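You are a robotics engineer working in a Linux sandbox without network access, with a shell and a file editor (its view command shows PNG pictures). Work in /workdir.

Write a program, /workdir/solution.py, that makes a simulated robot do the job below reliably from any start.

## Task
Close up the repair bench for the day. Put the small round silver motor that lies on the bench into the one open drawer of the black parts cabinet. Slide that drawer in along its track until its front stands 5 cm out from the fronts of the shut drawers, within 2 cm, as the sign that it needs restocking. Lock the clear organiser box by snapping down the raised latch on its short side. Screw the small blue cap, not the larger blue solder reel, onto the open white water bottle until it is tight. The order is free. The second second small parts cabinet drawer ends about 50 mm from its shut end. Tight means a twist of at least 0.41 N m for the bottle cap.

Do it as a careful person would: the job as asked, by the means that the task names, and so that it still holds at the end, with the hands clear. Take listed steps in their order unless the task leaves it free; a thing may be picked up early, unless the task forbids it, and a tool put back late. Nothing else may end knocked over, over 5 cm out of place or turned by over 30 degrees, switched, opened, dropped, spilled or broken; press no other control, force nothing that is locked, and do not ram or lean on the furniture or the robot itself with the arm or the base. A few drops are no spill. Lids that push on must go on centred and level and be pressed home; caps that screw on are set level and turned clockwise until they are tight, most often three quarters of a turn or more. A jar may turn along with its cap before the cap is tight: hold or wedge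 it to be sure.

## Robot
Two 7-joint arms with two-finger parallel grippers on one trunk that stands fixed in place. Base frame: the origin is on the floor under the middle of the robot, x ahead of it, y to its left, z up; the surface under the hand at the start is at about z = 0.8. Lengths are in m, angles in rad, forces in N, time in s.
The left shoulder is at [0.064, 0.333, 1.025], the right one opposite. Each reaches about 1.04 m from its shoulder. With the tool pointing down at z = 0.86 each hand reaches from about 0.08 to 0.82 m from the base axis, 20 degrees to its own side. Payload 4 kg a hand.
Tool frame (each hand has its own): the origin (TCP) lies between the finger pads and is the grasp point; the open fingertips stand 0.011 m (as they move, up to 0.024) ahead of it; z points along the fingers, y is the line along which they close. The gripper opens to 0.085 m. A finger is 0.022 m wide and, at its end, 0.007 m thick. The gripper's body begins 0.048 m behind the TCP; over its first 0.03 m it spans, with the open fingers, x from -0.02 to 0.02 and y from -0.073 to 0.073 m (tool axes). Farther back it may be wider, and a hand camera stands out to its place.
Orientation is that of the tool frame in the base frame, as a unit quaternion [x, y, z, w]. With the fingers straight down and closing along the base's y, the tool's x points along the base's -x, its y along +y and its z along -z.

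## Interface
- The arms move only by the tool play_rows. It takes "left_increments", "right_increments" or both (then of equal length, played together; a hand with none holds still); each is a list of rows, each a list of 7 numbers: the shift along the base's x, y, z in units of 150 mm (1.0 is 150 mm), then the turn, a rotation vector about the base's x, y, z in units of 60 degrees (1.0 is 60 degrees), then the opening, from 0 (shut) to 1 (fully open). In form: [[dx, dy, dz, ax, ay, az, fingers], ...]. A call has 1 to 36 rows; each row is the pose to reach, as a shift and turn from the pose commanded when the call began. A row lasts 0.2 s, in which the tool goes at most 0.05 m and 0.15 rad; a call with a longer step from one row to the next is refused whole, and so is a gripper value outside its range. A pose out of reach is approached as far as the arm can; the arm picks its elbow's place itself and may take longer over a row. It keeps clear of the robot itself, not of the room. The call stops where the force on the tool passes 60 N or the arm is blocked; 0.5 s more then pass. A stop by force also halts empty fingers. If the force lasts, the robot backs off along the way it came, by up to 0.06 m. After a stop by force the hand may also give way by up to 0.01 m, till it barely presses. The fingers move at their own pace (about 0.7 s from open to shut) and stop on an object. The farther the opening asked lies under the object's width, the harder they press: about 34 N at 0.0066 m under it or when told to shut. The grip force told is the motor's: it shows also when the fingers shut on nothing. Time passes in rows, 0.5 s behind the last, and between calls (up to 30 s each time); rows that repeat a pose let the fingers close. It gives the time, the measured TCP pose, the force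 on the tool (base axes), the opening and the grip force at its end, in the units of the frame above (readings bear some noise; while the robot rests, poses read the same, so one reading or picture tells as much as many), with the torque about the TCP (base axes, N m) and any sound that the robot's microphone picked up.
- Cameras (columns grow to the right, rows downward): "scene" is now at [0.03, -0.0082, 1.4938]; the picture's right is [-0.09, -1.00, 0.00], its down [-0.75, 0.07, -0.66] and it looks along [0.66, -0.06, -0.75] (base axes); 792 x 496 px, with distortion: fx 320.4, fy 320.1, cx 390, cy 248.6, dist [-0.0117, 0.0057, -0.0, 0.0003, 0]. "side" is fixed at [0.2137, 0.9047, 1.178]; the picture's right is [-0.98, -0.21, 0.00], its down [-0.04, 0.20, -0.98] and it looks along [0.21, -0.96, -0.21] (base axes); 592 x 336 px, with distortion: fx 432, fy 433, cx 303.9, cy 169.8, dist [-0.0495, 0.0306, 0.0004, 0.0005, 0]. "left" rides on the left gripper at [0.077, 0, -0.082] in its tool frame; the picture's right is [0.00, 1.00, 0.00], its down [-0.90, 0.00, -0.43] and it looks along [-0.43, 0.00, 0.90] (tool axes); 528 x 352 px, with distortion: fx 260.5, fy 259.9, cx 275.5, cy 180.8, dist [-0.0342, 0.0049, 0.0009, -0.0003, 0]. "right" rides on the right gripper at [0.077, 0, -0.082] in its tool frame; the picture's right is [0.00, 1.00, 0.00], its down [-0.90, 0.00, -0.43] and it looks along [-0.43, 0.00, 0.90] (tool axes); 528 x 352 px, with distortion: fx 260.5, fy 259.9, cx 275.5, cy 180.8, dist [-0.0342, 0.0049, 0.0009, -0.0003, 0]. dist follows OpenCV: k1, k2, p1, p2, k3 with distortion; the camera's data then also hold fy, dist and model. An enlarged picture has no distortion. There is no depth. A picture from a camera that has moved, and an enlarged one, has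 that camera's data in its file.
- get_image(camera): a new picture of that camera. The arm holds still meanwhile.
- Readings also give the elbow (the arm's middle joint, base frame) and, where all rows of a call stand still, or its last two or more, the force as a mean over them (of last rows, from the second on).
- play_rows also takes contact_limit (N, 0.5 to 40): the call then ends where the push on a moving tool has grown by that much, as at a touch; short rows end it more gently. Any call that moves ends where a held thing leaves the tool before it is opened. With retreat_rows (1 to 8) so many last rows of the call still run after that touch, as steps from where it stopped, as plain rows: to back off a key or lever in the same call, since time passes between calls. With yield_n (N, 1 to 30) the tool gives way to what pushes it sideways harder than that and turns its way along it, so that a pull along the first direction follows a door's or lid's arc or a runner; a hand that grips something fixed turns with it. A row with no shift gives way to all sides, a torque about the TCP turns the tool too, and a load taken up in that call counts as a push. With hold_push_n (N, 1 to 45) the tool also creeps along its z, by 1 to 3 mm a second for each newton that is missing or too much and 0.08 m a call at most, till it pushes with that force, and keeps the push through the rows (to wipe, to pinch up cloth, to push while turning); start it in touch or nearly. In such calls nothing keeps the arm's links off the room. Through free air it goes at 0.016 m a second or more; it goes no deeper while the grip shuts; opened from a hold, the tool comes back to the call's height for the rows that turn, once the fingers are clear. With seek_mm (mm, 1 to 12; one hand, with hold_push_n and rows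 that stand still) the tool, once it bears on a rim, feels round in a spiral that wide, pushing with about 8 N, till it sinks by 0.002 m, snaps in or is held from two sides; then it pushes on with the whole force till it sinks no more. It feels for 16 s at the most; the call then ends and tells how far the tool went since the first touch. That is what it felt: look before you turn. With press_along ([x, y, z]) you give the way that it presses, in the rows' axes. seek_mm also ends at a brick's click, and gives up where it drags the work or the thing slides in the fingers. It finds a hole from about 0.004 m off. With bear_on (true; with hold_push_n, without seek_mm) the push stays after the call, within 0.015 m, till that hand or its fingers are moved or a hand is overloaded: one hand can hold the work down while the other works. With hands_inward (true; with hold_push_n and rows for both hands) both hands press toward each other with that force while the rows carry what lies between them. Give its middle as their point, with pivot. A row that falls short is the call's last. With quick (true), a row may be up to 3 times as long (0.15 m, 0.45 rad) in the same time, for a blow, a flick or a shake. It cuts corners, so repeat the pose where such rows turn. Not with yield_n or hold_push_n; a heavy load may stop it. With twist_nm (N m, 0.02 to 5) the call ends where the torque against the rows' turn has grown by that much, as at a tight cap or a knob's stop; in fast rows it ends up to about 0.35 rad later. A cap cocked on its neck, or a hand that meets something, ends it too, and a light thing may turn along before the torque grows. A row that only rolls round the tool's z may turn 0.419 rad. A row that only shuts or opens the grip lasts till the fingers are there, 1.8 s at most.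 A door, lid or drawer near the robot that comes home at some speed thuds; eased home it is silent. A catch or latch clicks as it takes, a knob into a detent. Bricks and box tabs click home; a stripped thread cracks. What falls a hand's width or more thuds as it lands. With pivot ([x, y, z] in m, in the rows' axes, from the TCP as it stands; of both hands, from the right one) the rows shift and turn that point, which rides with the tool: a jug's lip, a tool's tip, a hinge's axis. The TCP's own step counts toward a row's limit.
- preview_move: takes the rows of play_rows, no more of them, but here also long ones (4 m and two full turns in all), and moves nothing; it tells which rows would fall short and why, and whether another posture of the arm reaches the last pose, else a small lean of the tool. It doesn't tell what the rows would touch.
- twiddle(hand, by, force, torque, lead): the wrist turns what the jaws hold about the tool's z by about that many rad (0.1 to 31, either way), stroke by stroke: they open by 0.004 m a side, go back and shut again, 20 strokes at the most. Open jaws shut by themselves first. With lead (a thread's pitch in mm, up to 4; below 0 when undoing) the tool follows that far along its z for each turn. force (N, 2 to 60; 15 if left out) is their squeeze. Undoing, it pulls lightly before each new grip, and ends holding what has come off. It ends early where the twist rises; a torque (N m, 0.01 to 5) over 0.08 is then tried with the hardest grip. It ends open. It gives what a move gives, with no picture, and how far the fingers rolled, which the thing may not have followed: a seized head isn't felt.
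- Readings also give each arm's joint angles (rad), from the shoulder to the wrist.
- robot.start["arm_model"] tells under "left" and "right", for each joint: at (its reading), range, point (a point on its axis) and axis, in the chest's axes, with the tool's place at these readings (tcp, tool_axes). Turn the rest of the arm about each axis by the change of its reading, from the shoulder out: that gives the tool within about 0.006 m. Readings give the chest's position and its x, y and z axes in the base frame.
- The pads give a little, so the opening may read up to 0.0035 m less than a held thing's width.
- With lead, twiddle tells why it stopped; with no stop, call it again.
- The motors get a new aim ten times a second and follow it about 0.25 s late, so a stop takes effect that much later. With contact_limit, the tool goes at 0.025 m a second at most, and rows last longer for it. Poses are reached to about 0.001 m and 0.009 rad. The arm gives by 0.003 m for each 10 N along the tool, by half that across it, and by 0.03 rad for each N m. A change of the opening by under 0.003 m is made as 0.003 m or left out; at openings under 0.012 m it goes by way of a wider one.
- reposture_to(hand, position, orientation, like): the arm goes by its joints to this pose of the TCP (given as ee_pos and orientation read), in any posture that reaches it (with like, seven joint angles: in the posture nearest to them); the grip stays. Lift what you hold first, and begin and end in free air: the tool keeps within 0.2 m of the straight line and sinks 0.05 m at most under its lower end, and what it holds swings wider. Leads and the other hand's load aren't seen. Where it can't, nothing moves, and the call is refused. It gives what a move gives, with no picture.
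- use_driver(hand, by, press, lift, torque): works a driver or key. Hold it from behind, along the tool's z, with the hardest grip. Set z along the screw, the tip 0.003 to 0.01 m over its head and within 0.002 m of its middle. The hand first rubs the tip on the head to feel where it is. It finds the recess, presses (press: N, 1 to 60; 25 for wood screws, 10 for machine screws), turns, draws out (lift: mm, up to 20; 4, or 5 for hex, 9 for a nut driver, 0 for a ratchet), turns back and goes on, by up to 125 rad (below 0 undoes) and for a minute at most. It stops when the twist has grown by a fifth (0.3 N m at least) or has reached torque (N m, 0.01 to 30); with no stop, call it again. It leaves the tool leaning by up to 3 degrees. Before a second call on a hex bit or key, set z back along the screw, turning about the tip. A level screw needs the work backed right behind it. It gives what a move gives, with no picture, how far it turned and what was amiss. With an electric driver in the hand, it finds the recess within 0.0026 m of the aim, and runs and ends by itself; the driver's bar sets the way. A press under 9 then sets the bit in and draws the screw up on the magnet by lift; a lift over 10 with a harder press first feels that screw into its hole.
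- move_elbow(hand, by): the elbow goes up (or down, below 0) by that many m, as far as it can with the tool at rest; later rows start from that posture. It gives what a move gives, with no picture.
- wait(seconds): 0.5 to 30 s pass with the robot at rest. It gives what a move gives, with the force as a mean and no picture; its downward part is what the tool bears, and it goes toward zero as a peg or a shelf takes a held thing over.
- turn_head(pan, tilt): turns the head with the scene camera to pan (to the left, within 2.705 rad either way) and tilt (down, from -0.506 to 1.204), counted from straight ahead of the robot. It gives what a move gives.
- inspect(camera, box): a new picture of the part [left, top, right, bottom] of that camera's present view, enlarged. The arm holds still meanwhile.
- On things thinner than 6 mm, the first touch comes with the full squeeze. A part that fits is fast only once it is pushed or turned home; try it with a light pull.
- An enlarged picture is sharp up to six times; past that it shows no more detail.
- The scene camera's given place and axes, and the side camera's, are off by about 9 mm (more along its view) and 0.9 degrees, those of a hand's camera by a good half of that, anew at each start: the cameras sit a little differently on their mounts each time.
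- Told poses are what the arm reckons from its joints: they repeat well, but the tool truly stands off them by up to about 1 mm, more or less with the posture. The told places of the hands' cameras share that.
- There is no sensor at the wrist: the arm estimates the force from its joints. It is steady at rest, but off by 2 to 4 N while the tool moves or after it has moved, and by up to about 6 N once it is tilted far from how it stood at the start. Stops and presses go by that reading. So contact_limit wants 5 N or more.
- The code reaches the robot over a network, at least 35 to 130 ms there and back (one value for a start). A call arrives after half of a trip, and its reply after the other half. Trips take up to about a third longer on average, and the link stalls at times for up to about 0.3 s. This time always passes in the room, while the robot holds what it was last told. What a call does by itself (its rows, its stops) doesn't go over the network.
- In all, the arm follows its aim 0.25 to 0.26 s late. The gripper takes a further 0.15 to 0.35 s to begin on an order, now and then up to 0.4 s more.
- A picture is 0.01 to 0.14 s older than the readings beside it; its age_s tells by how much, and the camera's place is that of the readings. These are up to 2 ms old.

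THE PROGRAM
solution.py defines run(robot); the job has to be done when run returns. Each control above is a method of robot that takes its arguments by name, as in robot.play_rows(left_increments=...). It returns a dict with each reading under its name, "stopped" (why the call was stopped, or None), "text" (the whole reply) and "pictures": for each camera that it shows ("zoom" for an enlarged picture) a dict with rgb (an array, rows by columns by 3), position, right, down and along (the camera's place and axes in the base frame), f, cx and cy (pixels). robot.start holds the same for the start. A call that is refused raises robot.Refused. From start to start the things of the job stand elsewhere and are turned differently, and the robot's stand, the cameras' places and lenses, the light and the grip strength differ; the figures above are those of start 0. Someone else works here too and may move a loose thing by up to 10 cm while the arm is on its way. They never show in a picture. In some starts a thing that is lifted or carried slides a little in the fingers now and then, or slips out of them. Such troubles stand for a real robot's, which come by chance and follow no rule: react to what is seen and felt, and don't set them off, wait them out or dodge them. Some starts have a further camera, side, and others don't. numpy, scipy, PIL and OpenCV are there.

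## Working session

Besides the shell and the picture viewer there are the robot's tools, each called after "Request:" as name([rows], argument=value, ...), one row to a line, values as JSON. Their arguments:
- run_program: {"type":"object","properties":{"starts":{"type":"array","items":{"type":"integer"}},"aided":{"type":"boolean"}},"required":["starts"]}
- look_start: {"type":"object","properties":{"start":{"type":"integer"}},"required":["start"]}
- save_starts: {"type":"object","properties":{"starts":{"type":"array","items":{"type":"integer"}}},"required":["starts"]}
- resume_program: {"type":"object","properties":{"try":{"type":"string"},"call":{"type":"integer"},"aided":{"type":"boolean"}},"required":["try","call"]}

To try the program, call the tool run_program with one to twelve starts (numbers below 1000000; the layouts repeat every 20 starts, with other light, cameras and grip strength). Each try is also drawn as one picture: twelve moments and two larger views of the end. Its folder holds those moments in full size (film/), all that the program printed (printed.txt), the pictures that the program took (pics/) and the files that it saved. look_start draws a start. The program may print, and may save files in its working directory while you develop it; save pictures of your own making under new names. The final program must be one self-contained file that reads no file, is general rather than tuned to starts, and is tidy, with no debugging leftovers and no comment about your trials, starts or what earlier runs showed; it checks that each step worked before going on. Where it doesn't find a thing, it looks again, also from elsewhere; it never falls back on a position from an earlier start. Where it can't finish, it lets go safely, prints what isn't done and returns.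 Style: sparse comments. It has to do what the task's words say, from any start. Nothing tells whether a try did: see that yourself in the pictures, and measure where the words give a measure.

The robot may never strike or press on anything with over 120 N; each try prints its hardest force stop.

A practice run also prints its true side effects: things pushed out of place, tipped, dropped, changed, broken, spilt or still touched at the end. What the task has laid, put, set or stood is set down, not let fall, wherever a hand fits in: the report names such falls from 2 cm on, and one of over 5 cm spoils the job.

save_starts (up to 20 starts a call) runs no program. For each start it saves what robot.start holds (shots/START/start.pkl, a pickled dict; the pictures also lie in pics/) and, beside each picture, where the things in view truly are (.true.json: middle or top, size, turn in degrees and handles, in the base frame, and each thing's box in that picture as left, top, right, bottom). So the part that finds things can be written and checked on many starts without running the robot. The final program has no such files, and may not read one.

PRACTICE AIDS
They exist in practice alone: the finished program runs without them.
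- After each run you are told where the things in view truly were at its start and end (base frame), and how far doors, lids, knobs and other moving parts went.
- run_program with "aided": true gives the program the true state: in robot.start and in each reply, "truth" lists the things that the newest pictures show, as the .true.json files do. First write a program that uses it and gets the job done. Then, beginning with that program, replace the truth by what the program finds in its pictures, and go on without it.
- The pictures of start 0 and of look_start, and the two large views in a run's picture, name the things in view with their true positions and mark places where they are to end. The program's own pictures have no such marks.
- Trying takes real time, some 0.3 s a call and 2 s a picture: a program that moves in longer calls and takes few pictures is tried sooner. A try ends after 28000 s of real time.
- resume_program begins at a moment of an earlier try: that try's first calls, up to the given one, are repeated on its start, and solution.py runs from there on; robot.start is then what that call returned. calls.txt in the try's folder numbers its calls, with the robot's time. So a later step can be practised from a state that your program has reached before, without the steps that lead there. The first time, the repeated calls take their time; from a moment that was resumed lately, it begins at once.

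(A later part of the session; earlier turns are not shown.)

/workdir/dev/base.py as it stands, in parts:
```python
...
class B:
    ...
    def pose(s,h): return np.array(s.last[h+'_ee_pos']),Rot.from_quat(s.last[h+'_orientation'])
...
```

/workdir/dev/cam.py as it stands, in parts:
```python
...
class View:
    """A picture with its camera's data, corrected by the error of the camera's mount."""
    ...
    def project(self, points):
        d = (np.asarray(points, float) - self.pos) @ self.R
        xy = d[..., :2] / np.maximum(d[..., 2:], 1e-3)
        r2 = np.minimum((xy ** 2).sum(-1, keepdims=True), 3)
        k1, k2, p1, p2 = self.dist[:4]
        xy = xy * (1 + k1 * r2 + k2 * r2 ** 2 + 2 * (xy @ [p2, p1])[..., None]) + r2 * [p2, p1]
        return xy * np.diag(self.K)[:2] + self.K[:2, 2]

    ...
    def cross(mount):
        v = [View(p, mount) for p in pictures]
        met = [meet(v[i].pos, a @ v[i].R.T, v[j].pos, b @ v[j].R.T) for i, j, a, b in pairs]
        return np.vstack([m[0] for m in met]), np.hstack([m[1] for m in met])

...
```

```bash
cd /workdir; cat > dev/arm.py <<'E'
UP = np.array([0.0, 0.0, 1.0])
OPEN = 0.085
CAMERA_AT, CAMERA_ALONG = np.array([0.077, 0, -0.082]), np.array([-0.43, 0, 0.903])


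class Trouble(Exception):
    """A step did not go as it should."""


def heading(angle):
    return np.array([np.cos(angle), np.sin(angle), 0.0])


def bearing(v):
    return np.arctan2(v[1], v[0])


def apart(a, b):
    return np.hypot(a[0] - b[0], a[1] - b[1])


def attitude(yaw, lean=0.0, toward=None):
    """Fingers down with the camera on the side `yaw`, then leant to point `toward` a bearing."""
    axis = np.cross(heading(yaw if toward is None else toward), UP)
    return Rot.from_rotvec(lean * axis) * Rot.from_rotvec(yaw * UP) * Rot.from_quat([1, 0, 0, 0])


def tip_reach(width):
    """How far the fingertips stand ahead of the TCP at this opening."""
    return -0.0332 + np.sqrt(0.0575 ** 2 - (width / 2 - 0.0057) ** 2)


def hand_balls(p, R, width):
    """The hand and wrist as balls: their middles and radii."""
    tip, half = tip_reach(width), width / 2
    balls = [(0.08, 0, -0.094, 0.024), (-0.042, 0, -0.098, 0.026), (0, 0, -0.09, 0.039), (0, 0, -0.125, 0.041)]
    balls += [(0, 0, -z, 0.046) for z in (0.16, 0.2, 0.24)] + [(0, 0, -z, 0.06) for z in (0.27, 0.31)]
    for s in (-1, 1):
        balls += [(0, s * (half + 0.004), tip - 0.012, 0.012), (0, s * (half + 0.018), tip - 0.048, 0.018),
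                  (0, s * 0.054, -0.064, 0.019), (0.062, s * 0.028, -0.147, 0.024)]
    balls = np.array(balls)
    return p + R.apply(balls[:, :3]), balls[:, 3]


class Arm:
    def __init__(self, rig, name):
        self.rig, self.name, self.side = rig, name, 1 if name == "left" else -1
        model, chest = rig.last["arm_model"][name], np.array(rig.last["chest position"])
        self.at, self.range = np.array(model["at"]), np.array(model["range"])
        self.points, self.axes = np.array(model["point"]) + chest, np.array(model["axis"])
        self.tcp, self.tool = np.array(model["tcp"]) + chest, np.array(model["tool_axes"]).T
        self.shoulder = self.points[1]
        self.opening = self.read("gripper_width")

    def read(self, what):
        return self.rig.last[f"{self.name}_{what}"]

    @property
    def p(self):
        return np.array(self.read("ee_pos"))

    @property
    def R(self):
        return Rot.from_quat(self.read("orientation"))

    @property
    def width(self):
        return self.read("gripper_width")

    def outward(self, p):
        return bearing(np.asarray(p) - self.shoulder)

    def forward(self, q):
        R, t, points, axes = np.eye(3), np.zeros(3), [], []
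        for turn, point, axis in zip(Rot.from_rotvec(self.axes * (q - self.at)[:, None]).as_matrix(), self.points, self.axes):
            points.append(R @ point + t)
            axes.append(R @ axis)
            t, R = t + R @ (point - turn @ point), R @ turn
        return R @ self.tcp + t, R @ self.tool, np.array(points), np.array(axes)

    def posture(self, p, R):
        """Joint angles with the elbow up for this pose, or None if it is out of comfortable reach."""
        out = self.outward(p - R.apply([0, 0, 0.31]))
        q = np.array([-self.side * out, 0.5, 0, 1.4, 0, 1.2, 0])
        free = [0, 1, 3, 4, 5, 6]
        for _ in range(60):
            tcp, tool, points, axes = self.forward(q)
            error = np.r_[p - tcp, 0.3 * (R * Rot.from_matrix(tool).inv()).as_rotvec()]
            if np.linalg.norm(error) < 1e-3:
                if q[5] < 0:
                    q[4:] = q[4] + np.pi, -q[5], q[6] + np.pi
                q = (q + np.pi) % (2 * np.pi) - np.pi
                room = np.minimum(q - self.range[:, 0], self.range[:, 1] - q)
                return q if room.min() > 0.08 and q[3] > 0.25 else None
            J = np.c_[np.cross(axes, tcp - points), 0.3 * axes].T[:, free]
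            step = np.linalg.solve(J.T @ J + 1e-4 * np.eye(6), J.T @ error)
            q[free] += step * min(1, 0.4 / np.abs(step).max())
        return None

    def play(self, steps, **options):
        """Steps are (shift, turn) from the present pose."""
        rows = [[float(v) for v in (*shift / 0.15, *turn / (np.pi / 3), min(1, self.opening / OPEN))] for shift, turn in steps]
        return self.rig.call("play_rows", **{f"{self.name}_increments": rows}, **options)

    def move(self, p, R=None, speed=0.2, **options):
        """A straight move; false if it was stopped."""
        R = self.R if R is None else R
        while True:
            shift, turn = np.asarray(p) - self.p, (R * self.R.inv()).as_rotvec()
            n = int(max(np.linalg.norm(shift) / (0.2 * speed), np.linalg.norm(turn) / 0.14)) + 1
            steps = [(shift * i / n, turn * i / n) for i in range(1, min(n, 35) + 1)]
            if self.play(steps + steps[-1:], **options)["stopped"]:
                return False
            if n <= 35:
                return True

    def swing(self, p, R):
        q = self.posture(p, R)
        if q is None:
            raise Trouble(f"the {self.name} arm cannot reach {np.round(p, 2)}")
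        self.rig.call("reposture_to", hand=self.name, position=[float(v) for v in p],
                      orientation=[float(v) for v in R.as_quat()], like=[float(v) for v in q])
E
cat > dev/collect2.py <<'E'
import pickle
class Rig:
    def __init__(s,r):
        s.robot=r; s.last=r.start; s.L=Arm(s,'left'); s.R=Arm(s,'right'); s.D={}; s.T={}
    def call(s,name,**kw):
        s.last=getattr(s.robot,name)(**kw)
        if s.last['stopped']: print('STOP',name,s.last['stopped'])
        return s.last
    def pic(s,cam,name,box=None):
        if box is not None:
            H,W=s.robot.start['pictures'][cam]['rgb'].shape[:2]; box=[int(v) for v in np.clip(box,0,[W,H,W,H])]
        r=s.robot.inspect(camera=cam,box=box) if box is not None else s.robot.get_image(camera=cam)
        p=r['pictures']['zoom' if box is not None else cam]; p['truth']=r.get('truth'); s.D[name]=p
        for t in r.get('truth',[]): s.T[t['name']]=np.array(t.get('centre',t.get('top')))
        return p
    def zoom(s,h,name,X,w):
        u=View(s.D[name]).project(X); s.pic(h,name+'z',[u[0]-w,u[1]-w/1.5,u[0]+w,u[1]+w/1.5])
    def two(s,h,name,X,w):
        s.pic(h,name); s.zoom(h,name,X,w)
def viewpose(X,R,dist,zmin=1.13):
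    a=R.apply(CAMERA_ALONG); p=np.array(X)-a*dist-R.apply(CAMERA_AT)
    if p[2]<zmin: p=p+a*(zmin-p[2])/a[2]
    return p,R
def run(robot):
    b=Rig(robot); L,R=b.L,b.R
    for t in robot.start['truth']: b.T[t['name']]=np.array(t.get('centre',t.get('top')))
    def park(h): h.swing(np.array([0.36,0.58*h.side,1.15]),attitude(0.7*h.side))
    def sw(h,p,Rr):
        try: h.swing(np.array(p),Rr); return True
        except Exception as e: print('FAIL',h.name,np.round(p,2),str(e)[:150])
    park(R)
    for h in (L,R):
        k=h.side; b.D[h.name+'c0']=robot.start['pictures'][h.name]
        for i,(X,yaw,lean,to) in enumerate([((0.55,0.15),-2.1,0.0,0),((0.6,0.05),-1.0,0.5,0.0),((0.6,0.1),0.1,0.65,-0.7),((0.55,0.2),1.2,0.4,0.6),((0.62,0.1),0.2,0.9,0.1)]):
            sw(h,*viewpose([X[0],X[1]*k,0.8],attitude(yaw*k,lean,to*k),0.4)); b.pic(h.name,h.name+'c%d'%(i+1))
        if h is L: park(h)
    for i,(p,yaw,lean,to) in enumerate([([0.5,-0.14,1.17],-0.25,1.1,-0.25),([0.54,-0.26,1.12],0,1.25,0),([0.5,-0.36,1.2],0.15,1.05,0.15)]):
        sw(R,p,attitude(yaw,lean,to)); b.pic('right','cab%d'%i)
    park(R)
    robot.turn_head(pan=0,tilt=0.9)
    p=b.pic('scene','scene')
    b.pic('scene','sL',[90,160,410,400]); b.pic('scene','sR',[370,160,690,400])
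    m=b.T['rumble motor']; az=R.outward(m)
    sw(R,*viewpose(m,attitude(az,0.44),0.3)); b.two('right','motor',m,60); park(R)
    c=b.T['bottle cap']; az=L.outward(c)
    sw(L,*viewpose(c,attitude(az,0.3),0.3)); b.two('left','cap',c,60)
    bo=b.T['water bottle']; top=[bo[0],bo[1],1.028]; az=L.outward(bo)
    sw(L,*viewpose(top,attitude(az+1.5),0.2,1.11)); b.two('left','neck',top,60)
    la=b.T.get('organiser latch',np.array([0.6,0.32,0.845]))
    sw(L,*viewpose(la,attitude(0,0.44),0.3)); b.two('left','latch',la,110)
    pickle.dump(b.D,open('data.pkl','wb'))
E
cat dev/cam.py dev/arm.py dev/collect2.py > solution.py
```

```text
(no output)
```

Request:
run_program(starts=[26,38], aided=true)

```text
start 26: the program ran to its end; ended at 107 s after 46 calls; force stops 0; side effects: none; picture: runs/012_start26/film.png
truly, at the start (base frame, m): rumble motor middle [0.473, -0.034, 0.81], turned -178.0 degrees; second second small parts cabinet drawer middle [0.785, -0.282, 0.975], slid to 0.1248 (shut 0.0, open 0.125); organiser latch middle [0.597, 0.315, 0.845], turned to 80.0 degrees (shut 0.0, open 80.0); water bottle middle [0.276, 0.333, 0.914], turned 129.0 degrees; bottle cap middle [0.32, -0.04, 0.808], turned -90.0 degrees; circuit board middle [0.53, -0.09, 0.809], turned -90.0 degrees
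truly, at the end (base frame, m): rumble motor middle [0.473, -0.034, 0.81], turned -178.0 degrees; second second small parts cabinet drawer middle [0.785, -0.282, 0.975], slid to 0.1248 (shut 0.0, open 0.125); organiser latch middle [0.597, 0.315, 0.845], turned to 80.0 degrees (shut 0.0, open 80.0); water bottle middle [0.276, 0.333, 0.914], turned 129.0 degrees; glossy ribbed trigger middle [0.58, 0.407, 0.834], turned -90.0 degrees; organiser lid middle [0.587, 0.447, 0.849], turned to -0.0 degrees (shut 0.0, open 185.0); spray bottle trigger middle [0.615, -0.438, 1.025], turned to -0.0 degrees (shut 0.0, open 20.0); compartment divider middle [0.54, 0.391, 0.821], turned -90.0 degrees; compartment divider middle [0.594, 0.391, 0.821], turned -90.0 degrees; pointed trigger middle [0.58, 0.417, 0.825], turned -89.0 degrees; long-tailed trigger middle [0.602, 0.418, 0.825], turned -90.0 degrees; oval trigger middle [0.589, 0.424, 0.824], turned -90.0 degrees; compartment divider middle [0.641, 0.392, 0.821], turned -90.0 degrees; controller bumper middle [0.588, 0.342, 0.806], turned -90.0 degrees; slotted trigger middle [0.58, 0.402, 0.816], turned -90.0 degrees; glossy square trigger middle [0.598, 0.398, 0.816], turned -90.0 degrees
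truly, parts that move: second second small parts cabinet drawer slides from 0 (shut) to 125 (open) mm: 124.8 at the start, 124.8 to 124.8 on the way, 124.8 at the end; organiser latch turns from 0 (shut) to 80 (open) degrees: 80 at the start, 80 to 80 on the way, 80 at the end; spray bottle trigger turns from 0 (shut) to 20 (open) degrees: -0 at the start, -0 to -0 on the way, -0 at the end; organiser lid turns from 0 (shut) to 185 (open) degrees: -0 at the start, -0 to -0 on the way, -0 at the end; top second small parts cabinet drawer slides from 0 (shut) to 125 (open) mm: 0 at the start, 0 to 0 on the way, 0 at the end

start 38: the program ran to its end; ended at 107 s after 46 calls; force stops 0; side effects: none; picture: runs/012_start38/film.png
truly, at the start (base frame, m): rumble motor middle [0.249, -0.229, 0.81], turned 165.0 degrees; second second small parts cabinet drawer inside top [0.787, -0.282, 0.958], turned -90.0 degrees; second second small parts cabinet drawer middle [0.785, -0.282, 0.975], slid to 0.1248 (shut 0.0, open 0.125); organiser latch middle [0.597, 0.315, 0.845], turned to 80.0 degrees (shut 0.0, open 80.0); water bottle middle [0.249, 0.24, 0.914], turned 69.0 degrees; bottle cap middle [0.32, -0.04, 0.808], turned -90.0 degrees
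truly, at the end (base frame, m): rumble motor middle [0.249, -0.229, 0.81], turned 165.0 degrees; second second small parts cabinet drawer inside top [0.787, -0.282, 0.958], turned -90.0 degrees; second second small parts cabinet drawer middle [0.785, -0.282, 0.975], slid to 0.1248 (shut 0.0, open 0.125); organiser latch middle [0.597, 0.315, 0.845], turned to 80.0 degrees (shut 0.0, open 80.0); water bottle middle [0.249, 0.24, 0.914], turned 69.0 degrees; glossy ribbed trigger middle [0.58, 0.407, 0.834], turned -90.0 degrees; organiser lid middle [0.587, 0.447, 0.849], turned to -0.0 degrees (shut 0.0, open 185.0); spray bottle trigger middle [0.615, -0.438, 1.025], turned to -0.0 degrees (shut 0.0, open 20.0); compartment divider middle [0.54, 0.391, 0.821], turned -90.0 degrees; compartment divider middle [0.594, 0.391, 0.821], turned -90.0 degrees; pointed trigger middle [0.58, 0.417, 0.825], turned -89.0 degrees; long-tailed trigger middle [0.602, 0.418, 0.825], turned -90.0 degrees; oval trigger middle [0.589, 0.424, 0.824], turned -90.0 degrees; compartment divider middle [0.641, 0.392, 0.821], turned -90.0 degrees; controller bumper middle [0.588, 0.342, 0.806], turned -90.0 degrees; slotted trigger middle [0.58, 0.402, 0.816], turned -90.0 degrees
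truly, parts that move: second second small parts cabinet drawer slides from 0 (shut) to 125 (open) mm: 124.8 at the start, 124.8 to 124.8 on the way, 124.8 at the end; organiser latch turns from 0 (shut) to 80 (open) degrees: 80 at the start, 80 to 80 on the way, 80 at the end; spray bottle trigger turns from 0 (shut) to 20 (open) degrees: -0 at the start, -0 to -0 on the way, -0 at the end; organiser lid turns from 0 (shut) to 185 (open) degrees: -0 at the start, -0 to -0 on the way, -0 at the end; top second small parts cabinet drawer slides from 0 (shut) to 125 (open) mm: 0 at the start, 0 to 0 on the way, 0 at the end
```

```bash
cd /workdir; ls; ls dev runs; cat dev/cam.py; cat dev/arm.py
```

```text
dev
pics
runs
shots
solution.py
start0
truth.py
dev:
arm.py
base.py
cam.py
collect.py
collect2.py
dv.py
kin.py
mont.py
ov.py
t_cal.py

runs:
002_start0
003_start0
004_start0
005_start0
006_start0
007_start0
008_start0
009_start0
010_start0
011_start1
011_start14
012_start26
012_start38
import itertools
import cv2
import numpy as np
from scipy.optimize import least_squares
from scipy.spatial.transform import Rotation as Rot


class View:
    """A picture with its camera's data, corrected by the error of the camera's mount."""

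    def __init__(self, data, mount=np.zeros(6)):
        self.data, self.rgb = data, np.ascontiguousarray(data["rgb"])
        self.K = np.array([[data["f"], 0, data["cx"]], [0, data.get("fy", data["f"]), data["cy"]], [0, 0, 1]])
        self.dist = np.array(data.get("dist", np.zeros(5)), float)
        axes = Rot.from_matrix(np.array([data["right"], data["down"], data["along"]]).T)
        self.pos = data["position"] + axes.apply(mount[:3])
        self.R = (axes * Rot.from_rotvec(mount[3:])).as_matrix()

    def project(self, points):
        d = (np.asarray(points, float) - self.pos) @ self.R
        xy = d[..., :2] / np.maximum(d[..., 2:], 1e-3)
        r2 = np.minimum((xy ** 2).sum(-1, keepdims=True), 3)
        k1, k2, p1, p2 = self.dist[:4]
        xy = xy * (1 + k1 * r2 + k2 * r2 ** 2 + 2 * (xy @ [p2, p1])[..., None]) + r2 * [p2, p1]
        return xy * np.diag(self.K)[:2] + self.K[:2, 2]

    def rays(self, pixels):
        xy = cv2.undistortPoints(np.asarray(pixels, float).reshape(-1, 1, 2), self.K, self.dist)[:, 0]
        d = np.c_[xy, np.ones(len(xy))] @ self.R.T
        return d / np.linalg.norm(d, axis=1, keepdims=True)

    def on_level(self, pixels, z):
        d = self.rays(pixels)
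        return self.pos + d * (z - self.pos[2]) / d[:, 2:]


def meet(pa, da, pb, db):
    """Where pairs of rays come nearest, and by what angle they miss each other."""
    n = np.cross(da, db)
    nn = np.maximum((n * n).sum(-1), 1e-9)
    s = (np.cross(pb - pa, db) * n).sum(-1) / nn
    t = (np.cross(pb - pa, da) * n).sum(-1) / nn
    miss = (n @ (pb - pa)) / np.sqrt(nn) / np.hypot(s, t)
    return (pa + da * s[..., None] + pb + db * t[..., None]) / 2, np.where((s > 0.05) & (t > 0.05), miss, 1.0)


def calibrate(pictures):
    """The mount's error, and points of the room, from pictures that one hand took in several poses."""
    sift = cv2.SIFT_create(2500, contrastThreshold=0.008, enable_precise_upscale=True)
    found = [sift.detectAndCompute(cv2.cvtColor(p["rgb"], cv2.COLOR_RGB2GRAY), None) for p in pictures]
    views, pairs = [View(p) for p in pictures], []
    for i, j in itertools.combinations(range(len(views)), 2):
        good = [a for a, b in cv2.BFMatcher().knnMatch(found[i][1], found[j][1], k=2) if a.distance < 0.75 * b.distance]
        if len(good) < 8:
            continue
        a = views[i].rays([found[i][0][m.queryIdx].pt for m in good])
        b = views[j].rays([found[j][0][m.trainIdx].pt for m in good])
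        keep = np.abs(meet(views[i].pos, a, views[j].pos, b)[1]) < 0.05
        pairs.append((i, j, a[keep] @ views[i].R, b[keep] @ views[j].R))

    def cross(mount):
        v = [View(p, mount) for p in pictures]
        met = [meet(v[i].pos, a @ v[i].R.T, v[j].pos, b @ v[j].R.T) for i, j, a, b in pairs]
        return np.vstack([m[0] for m in met]), np.hstack([m[1] for m in met])

    mount = np.zeros(6)
    for scale in (0.008, 0.003, 0.001):
        mount = least_squares(lambda m: np.r_[cross(m)[1] / scale, m / 0.02], mount, loss="cauchy", x_scale=0.005).x
    points, miss = cross(mount)
    return mount, points[np.abs(miss) < 0.002], miss
UP = np.array([0.0, 0.0, 1.0])
OPEN = 0.085
CAMERA_AT, CAMERA_ALONG = np.array([0.077, 0, -0.082]), np.array([-0.43, 0, 0.903])


class Trouble(Exception):
    """A step did not go as it should."""


def heading(angle):
    return np.array([np.cos(angle), np.sin(angle), 0.0])


def bearing(v):
    return np.arctan2(v[1], v[0])


def apart(a, b):
    return np.hypot(a[0] - b[0], a[1] - b[1])


def attitude(yaw, lean=0.0, toward=None):
    """Fingers down with the camera on the side `yaw`, then leant to point `toward` a bearing."""
    axis = np.cross(heading(yaw if toward is None else toward), UP)
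    return Rot.from_rotvec(lean * axis) * Rot.from_rotvec(yaw * UP) * Rot.from_quat([1, 0, 0, 0])


def tip_reach(width):
    """How far the fingertips stand ahead of the TCP at this opening."""
    return -0.0332 + np.sqrt(0.0575 ** 2 - (width / 2 - 0.0057) ** 2)


def hand_balls(p, R, width):
    """The hand and wrist as balls: their middles and radii."""
    tip, half = tip_reach(width), width / 2
    balls = [(0.08, 0, -0.094, 0.024), (-0.042, 0, -0.098, 0.026), (0, 0, -0.09, 0.039), (0, 0, -0.125, 0.041)]
    balls += [(0, 0, -z, 0.046) for z in (0.16, 0.2, 0.24)] + [(0, 0, -z, 0.06) for z in (0.27, 0.31)]
    for s in (-1, 1):
        balls += [(0, s * (half + 0.004), tip - 0.012, 0.012), (0, s * (half + 0.018), tip - 0.048, 0.018),
                  (0, s * 0.054, -0.064, 0.019), (0.062, s * 0.028, -0.147, 0.024)]
    balls = np.array(balls)
    return p + R.apply(balls[:, :3]), balls[:, 3]


class Arm:
    def __init__(self, rig, name):
        self.rig, self.name, self.side = rig, name, 1 if name == "left" else -1
        model, chest = rig.last["arm_model"][name], np.array(rig.last["chest position"])
        self.at, self.range = np.array(model["at"]), np.array(model["range"])
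        self.points, self.axes = np.array(model["point"]) + chest, np.array(model["axis"])
        self.tcp, self.tool = np.array(model["tcp"]) + chest, np.array(model["tool_axes"]).T
        self.shoulder = self.points[1]
        self.opening = self.read("gripper_width")

    def read(self, what):
        return self.rig.last[f"{self.name}_{what}"]

    @property
    def p(self):
        return np.array(self.read("ee_pos"))

    @property
    def R(self):
        return Rot.from_quat(self.read("orientation"))

    @property
    def width(self):
        return self.read("gripper_width")

    def outward(self, p):
        return bearing(np.asarray(p) - self.shoulder)

    def forward(self, q):
        R, t, points, axes = np.eye(3), np.zeros(3), [], []
        for turn, point, axis in zip(Rot.from_rotvec(self.axes * (q - self.at)[:, None]).as_matrix(), self.points, self.axes):
            points.append(R @ point + t)
            axes.append(R @ axis)
            t, R = t + R @ (point - turn @ point), R @ turn
        return R @ self.tcp + t, R @ self.tool, np.array(points), np.array(axes)

    def posture(self, p, R):
        """Joint angles with the elbow up for this pose, or None if it is out of comfortable reach."""
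        out = self.outward(p - R.apply([0, 0, 0.31]))
        q = np.array([-self.side * out, 0.5, 0, 1.4, 0, 1.2, 0])
        free = [0, 1, 3, 4, 5, 6]
        for _ in range(60):
            tcp, tool, points, axes = self.forward(q)
            error = np.r_[p - tcp, 0.3 * (R * Rot.from_matrix(tool).inv()).as_rotvec()]
            if np.linalg.norm(error) < 1e-3:
                if q[5] < 0:
                    q[4:] = q[4] + np.pi, -q[5], q[6] + np.pi
                q = (q + np.pi) % (2 * np.pi) - np.pi
                room = np.minimum(q - self.range[:, 0], self.range[:, 1] - q)
                return q if room.min() > 0.08 and q[3] > 0.25 else None
            J = np.c_[np.cross(axes, tcp - points), 0.3 * axes].T[:, free]
            step = np.linalg.solve(J.T @ J + 1e-4 * np.eye(6), J.T @ error)
            q[free] += step * min(1, 0.4 / np.abs(step).max())
        return None

    def play(self, steps, **options):
        """Steps are (shift, turn) from the present pose."""
        rows = [[float(v) for v in (*shift / 0.15, *turn / (np.pi / 3), min(1, self.opening / OPEN))] for shift, turn in steps]
        return self.rig.call("play_rows", **{f"{self.name}_increments": rows}, **options)

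    def move(self, p, R=None, speed=0.2, **options):
        """A straight move; false if it was stopped."""
        R = self.R if R is None else R
        while True:
            shift, turn = np.asarray(p) - self.p, (R * self.R.inv()).as_rotvec()
            n = int(max(np.linalg.norm(shift) / (0.2 * speed), np.linalg.norm(turn) / 0.14)) + 1
            steps = [(shift * i / n, turn * i / n) for i in range(1, min(n, 35) + 1)]
            if self.play(steps + steps[-1:], **options)["stopped"]:
                return False
            if n <= 35:
                return True

    def swing(self, p, R):
        q = self.posture(p, R)
        if q is None:
            raise Trouble(f"the {self.name} arm cannot reach {np.round(p, 2)}")
        self.rig.call("reposture_to", hand=self.name, position=[float(v) for v in p],
                      orientation=[float(v) for v in R.as_quat()], like=[float(v) for v in q])
```

```bash
cd /workdir; cat dev/collect2.py; cat dev/dv.py; cat dev/mont.py; cat dev/t_cal.py; cat truth.py; nproc; free -g
```

```text
import pickle
class Rig:
    def __init__(s,r):
        s.robot=r; s.last=r.start; s.L=Arm(s,'left'); s.R=Arm(s,'right'); s.D={}; s.T={}
    def call(s,name,**kw):
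        s.last=getattr(s.robot,name)(**kw)
        if s.last['stopped']: print('STOP',name,s.last['stopped'])
        return s.last
    def pic(s,cam,name,box=None):
        if box is not None:
            H,W=s.robot.start['pictures'][cam]['rgb'].shape[:2]; box=[int(v) for v in np.clip(box,0,[W,H,W,H])]
        r=s.robot.inspect(camera=cam,box=box) if box is not None else s.robot.get_image(camera=cam)
        p=r['pictures']['zoom' if box is not None else cam]; p['truth']=r.get('truth'); s.D[name]=p
        for t in r.get('truth',[]): s.T[t['name']]=np.array(t.get('centre',t.get('top')))
        return p
    def zoom(s,h,name,X,w):
        u=View(s.D[name]).project(X); s.pic(h,name+'z',[u[0]-w,u[1]-w/1.5,u[0]+w,u[1]+w/1.5])
    def two(s,h,name,X,w):
        s.pic(h,name); s.zoom(h,name,X,w)
def viewpose(X,R,dist,zmin=1.13):
    a=R.apply(CAMERA_ALONG); p=np.array(X)-a*dist-R.apply(CAMERA_AT)
    if p[2]<zmin: p=p+a*(zmin-p[2])/a[2]
    return p,R
def run(robot):
    b=Rig(robot); L,R=b.L,b.R
    for t in robot.start['truth']: b.T[t['name']]=np.array(t.get('centre',t.get('top')))
    def park(h): h.swing(np.array([0.36,0.58*h.side,1.15]),attitude(0.7*h.side))
    def sw(h,p,Rr):
        try: h.swing(np.array(p),Rr); return True
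        except Exception as e: print('FAIL',h.name,np.round(p,2),str(e)[:150])
    park(R)
    for h in (L,R):
        k=h.side; b.D[h.name+'c0']=robot.start['pictures'][h.name]
        for i,(X,yaw,lean,to) in enumerate([((0.55,0.15),-2.1,0.0,0),((0.6,0.05),-1.0,0.5,0.0),((0.6,0.1),0.1,0.65,-0.7),((0.55,0.2),1.2,0.4,0.6),((0.62,0.1),0.2,0.9,0.1)]):
            sw(h,*viewpose([X[0],X[1]*k,0.8],attitude(yaw*k,lean,to*k),0.4)); b.pic(h.name,h.name+'c%d'%(i+1))
        if h is L: park(h)
    for i,(p,yaw,lean,to) in enumerate([([0.5,-0.14,1.17],-0.25,1.1,-0.25),([0.54,-0.26,1.12],0,1.25,0),([0.5,-0.36,1.2],0.15,1.05,0.15)]):
        sw(R,p,attitude(yaw,lean,to)); b.pic('right','cab%d'%i)
    park(R)
    robot.turn_head(pan=0,tilt=0.9)
    p=b.pic('scene','scene')
    b.pic('scene','sL',[90,160,410,400]); b.pic('scene','sR',[370,160,690,400])
    m=b.T['rumble motor']; az=R.outward(m)
    sw(R,*viewpose(m,attitude(az,0.44),0.3)); b.two('right','motor',m,60); park(R)
    c=b.T['bottle cap']; az=L.outward(c)
    sw(L,*viewpose(c,attitude(az,0.3),0.3)); b.two('left','cap',c,60)
    bo=b.T['water bottle']; top=[bo[0],bo[1],1.028]; az=L.outward(bo)
    sw(L,*viewpose(top,attitude(az+1.5),0.2,1.11)); b.two('left','neck',top,60)
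    la=b.T.get('organiser latch',np.array([0.6,0.32,0.845]))
    sw(L,*viewpose(la,attitude(0,0.44),0.3)); b.two('left','latch',la,110)
    pickle.dump(b.D,open('data.pkl','wb'))
import pickle,sys,cv2
sys.path.insert(0,'/workdir/dev')
from mont import mont
def show(run,names,cols,w):
    D=pickle.load(open(f'/workdir/runs/{run}/data.pkl','rb'))
    mont([D[n]['rgb'][...,::-1].copy() for n in names],cols,w)
if __name__=='__main__': show(sys.argv[1],sys.argv[4:],int(sys.argv[2]),int(sys.argv[3]))
import cv2,numpy as np,sys
def mont(files,cols=2,w=None,out='/workdir/pics/v.png',label=False):
    ims=[cv2.imread(f) if isinstance(f,str) else f for f in files]
    w=w or max(i.shape[1] for i in ims)
    ims=[cv2.resize(i,(w,int(i.shape[0]*w/i.shape[1])),interpolation=cv2.INTER_AREA if i.shape[1]>w else cv2.INTER_CUBIC) for i in ims]
    if label:
        for i,f in zip(ims,files): cv2.putText(i,f[-22:-4] if isinstance(f,str) else '',(3,14),0,0.45,(0,0,255),1)
    h=max(i.shape[0] for i in ims)
    ims=[np.pad(i,((0,h-i.shape[0]),(0,0),(0,0))) for i in ims]
    while len(ims)%cols: ims.append(ims[0]*0)
    cv2.imwrite(out,np.vstack([np.hstack(ims[i:i+cols]) for i in range(0,len(ims),cols)]))
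if __name__=='__main__':
    mont(sys.argv[3:],int(sys.argv[1]),int(sys.argv[2]),label=True)
import sys,pickle,time,glob; sys.path.insert(0,'dev')
from cam import *
np.set_printoptions(precision=2,suppress=True,linewidth=150)
for f in sorted(glob.glob('runs/011_*/data.pkl')):
    D=pickle.load(open(f,'rb'))
    for h in('left','right'):
        for sel in (range(5),(0,1,2),(2,3,4),(0,3,4)):
            t=time.time(); m,P,miss=calibrate([D[h+'c%d'%i] for i in sel])
            z=P[:,2]; zs=np.arange(0.75,0.85,0.0005); z0=zs[np.argmax([np.exp(-((z-a)/0.001)**2/2).sum() for a in zs])]
            print(f,h,m[:3]*1e3,np.degrees(m[3:]),len(P),len(miss),'med %.2f px'%(np.median(abs(miss))*260),'z %.4f'%z0,'%.1fs'%(time.time()-t))
import json,glob,pickle
def truth(s):
    T={}
    for f in glob.glob(f'shots/{s}/pics/*.true.json'):
        for t in json.load(open(f))['things']:
            T.setdefault(t['name'],t)
    return T
if __name__=='__main__':
  for s in range(20):
    T=truth(s); d=pickle.load(open(f'shots/{s}/start.pkl','rb'))
    print('---',s,d['left_ee_pos'],d['right_ee_pos'],d['head pan, tilt'],d['chest position'],list(d['pictures']))
    for n,t in sorted(T.items()):
        print('   ',n,{k:v for k,v in t.items() if k not in('name','box','tilt','moves')})
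2
               total        used        free      shared  buff/cache   available
Mem:               3           0           3           0           0           3
Swap:              0           0           0
```

```bash
cd /workdir; python dev/dv.py 012_start26 3 528 leftc0 leftc1 leftc2 leftc3 leftc4 leftc5 rightc1 rightc2 rightc3 rightc4 rightc5 cab0; cp pics/v.png pics/v1.png; python dev/dv.py 012_start26 3 528 cab1 cab2 motor motorz cap capz neck neckz latch latchz sL sR
```

```text
(no output)
```

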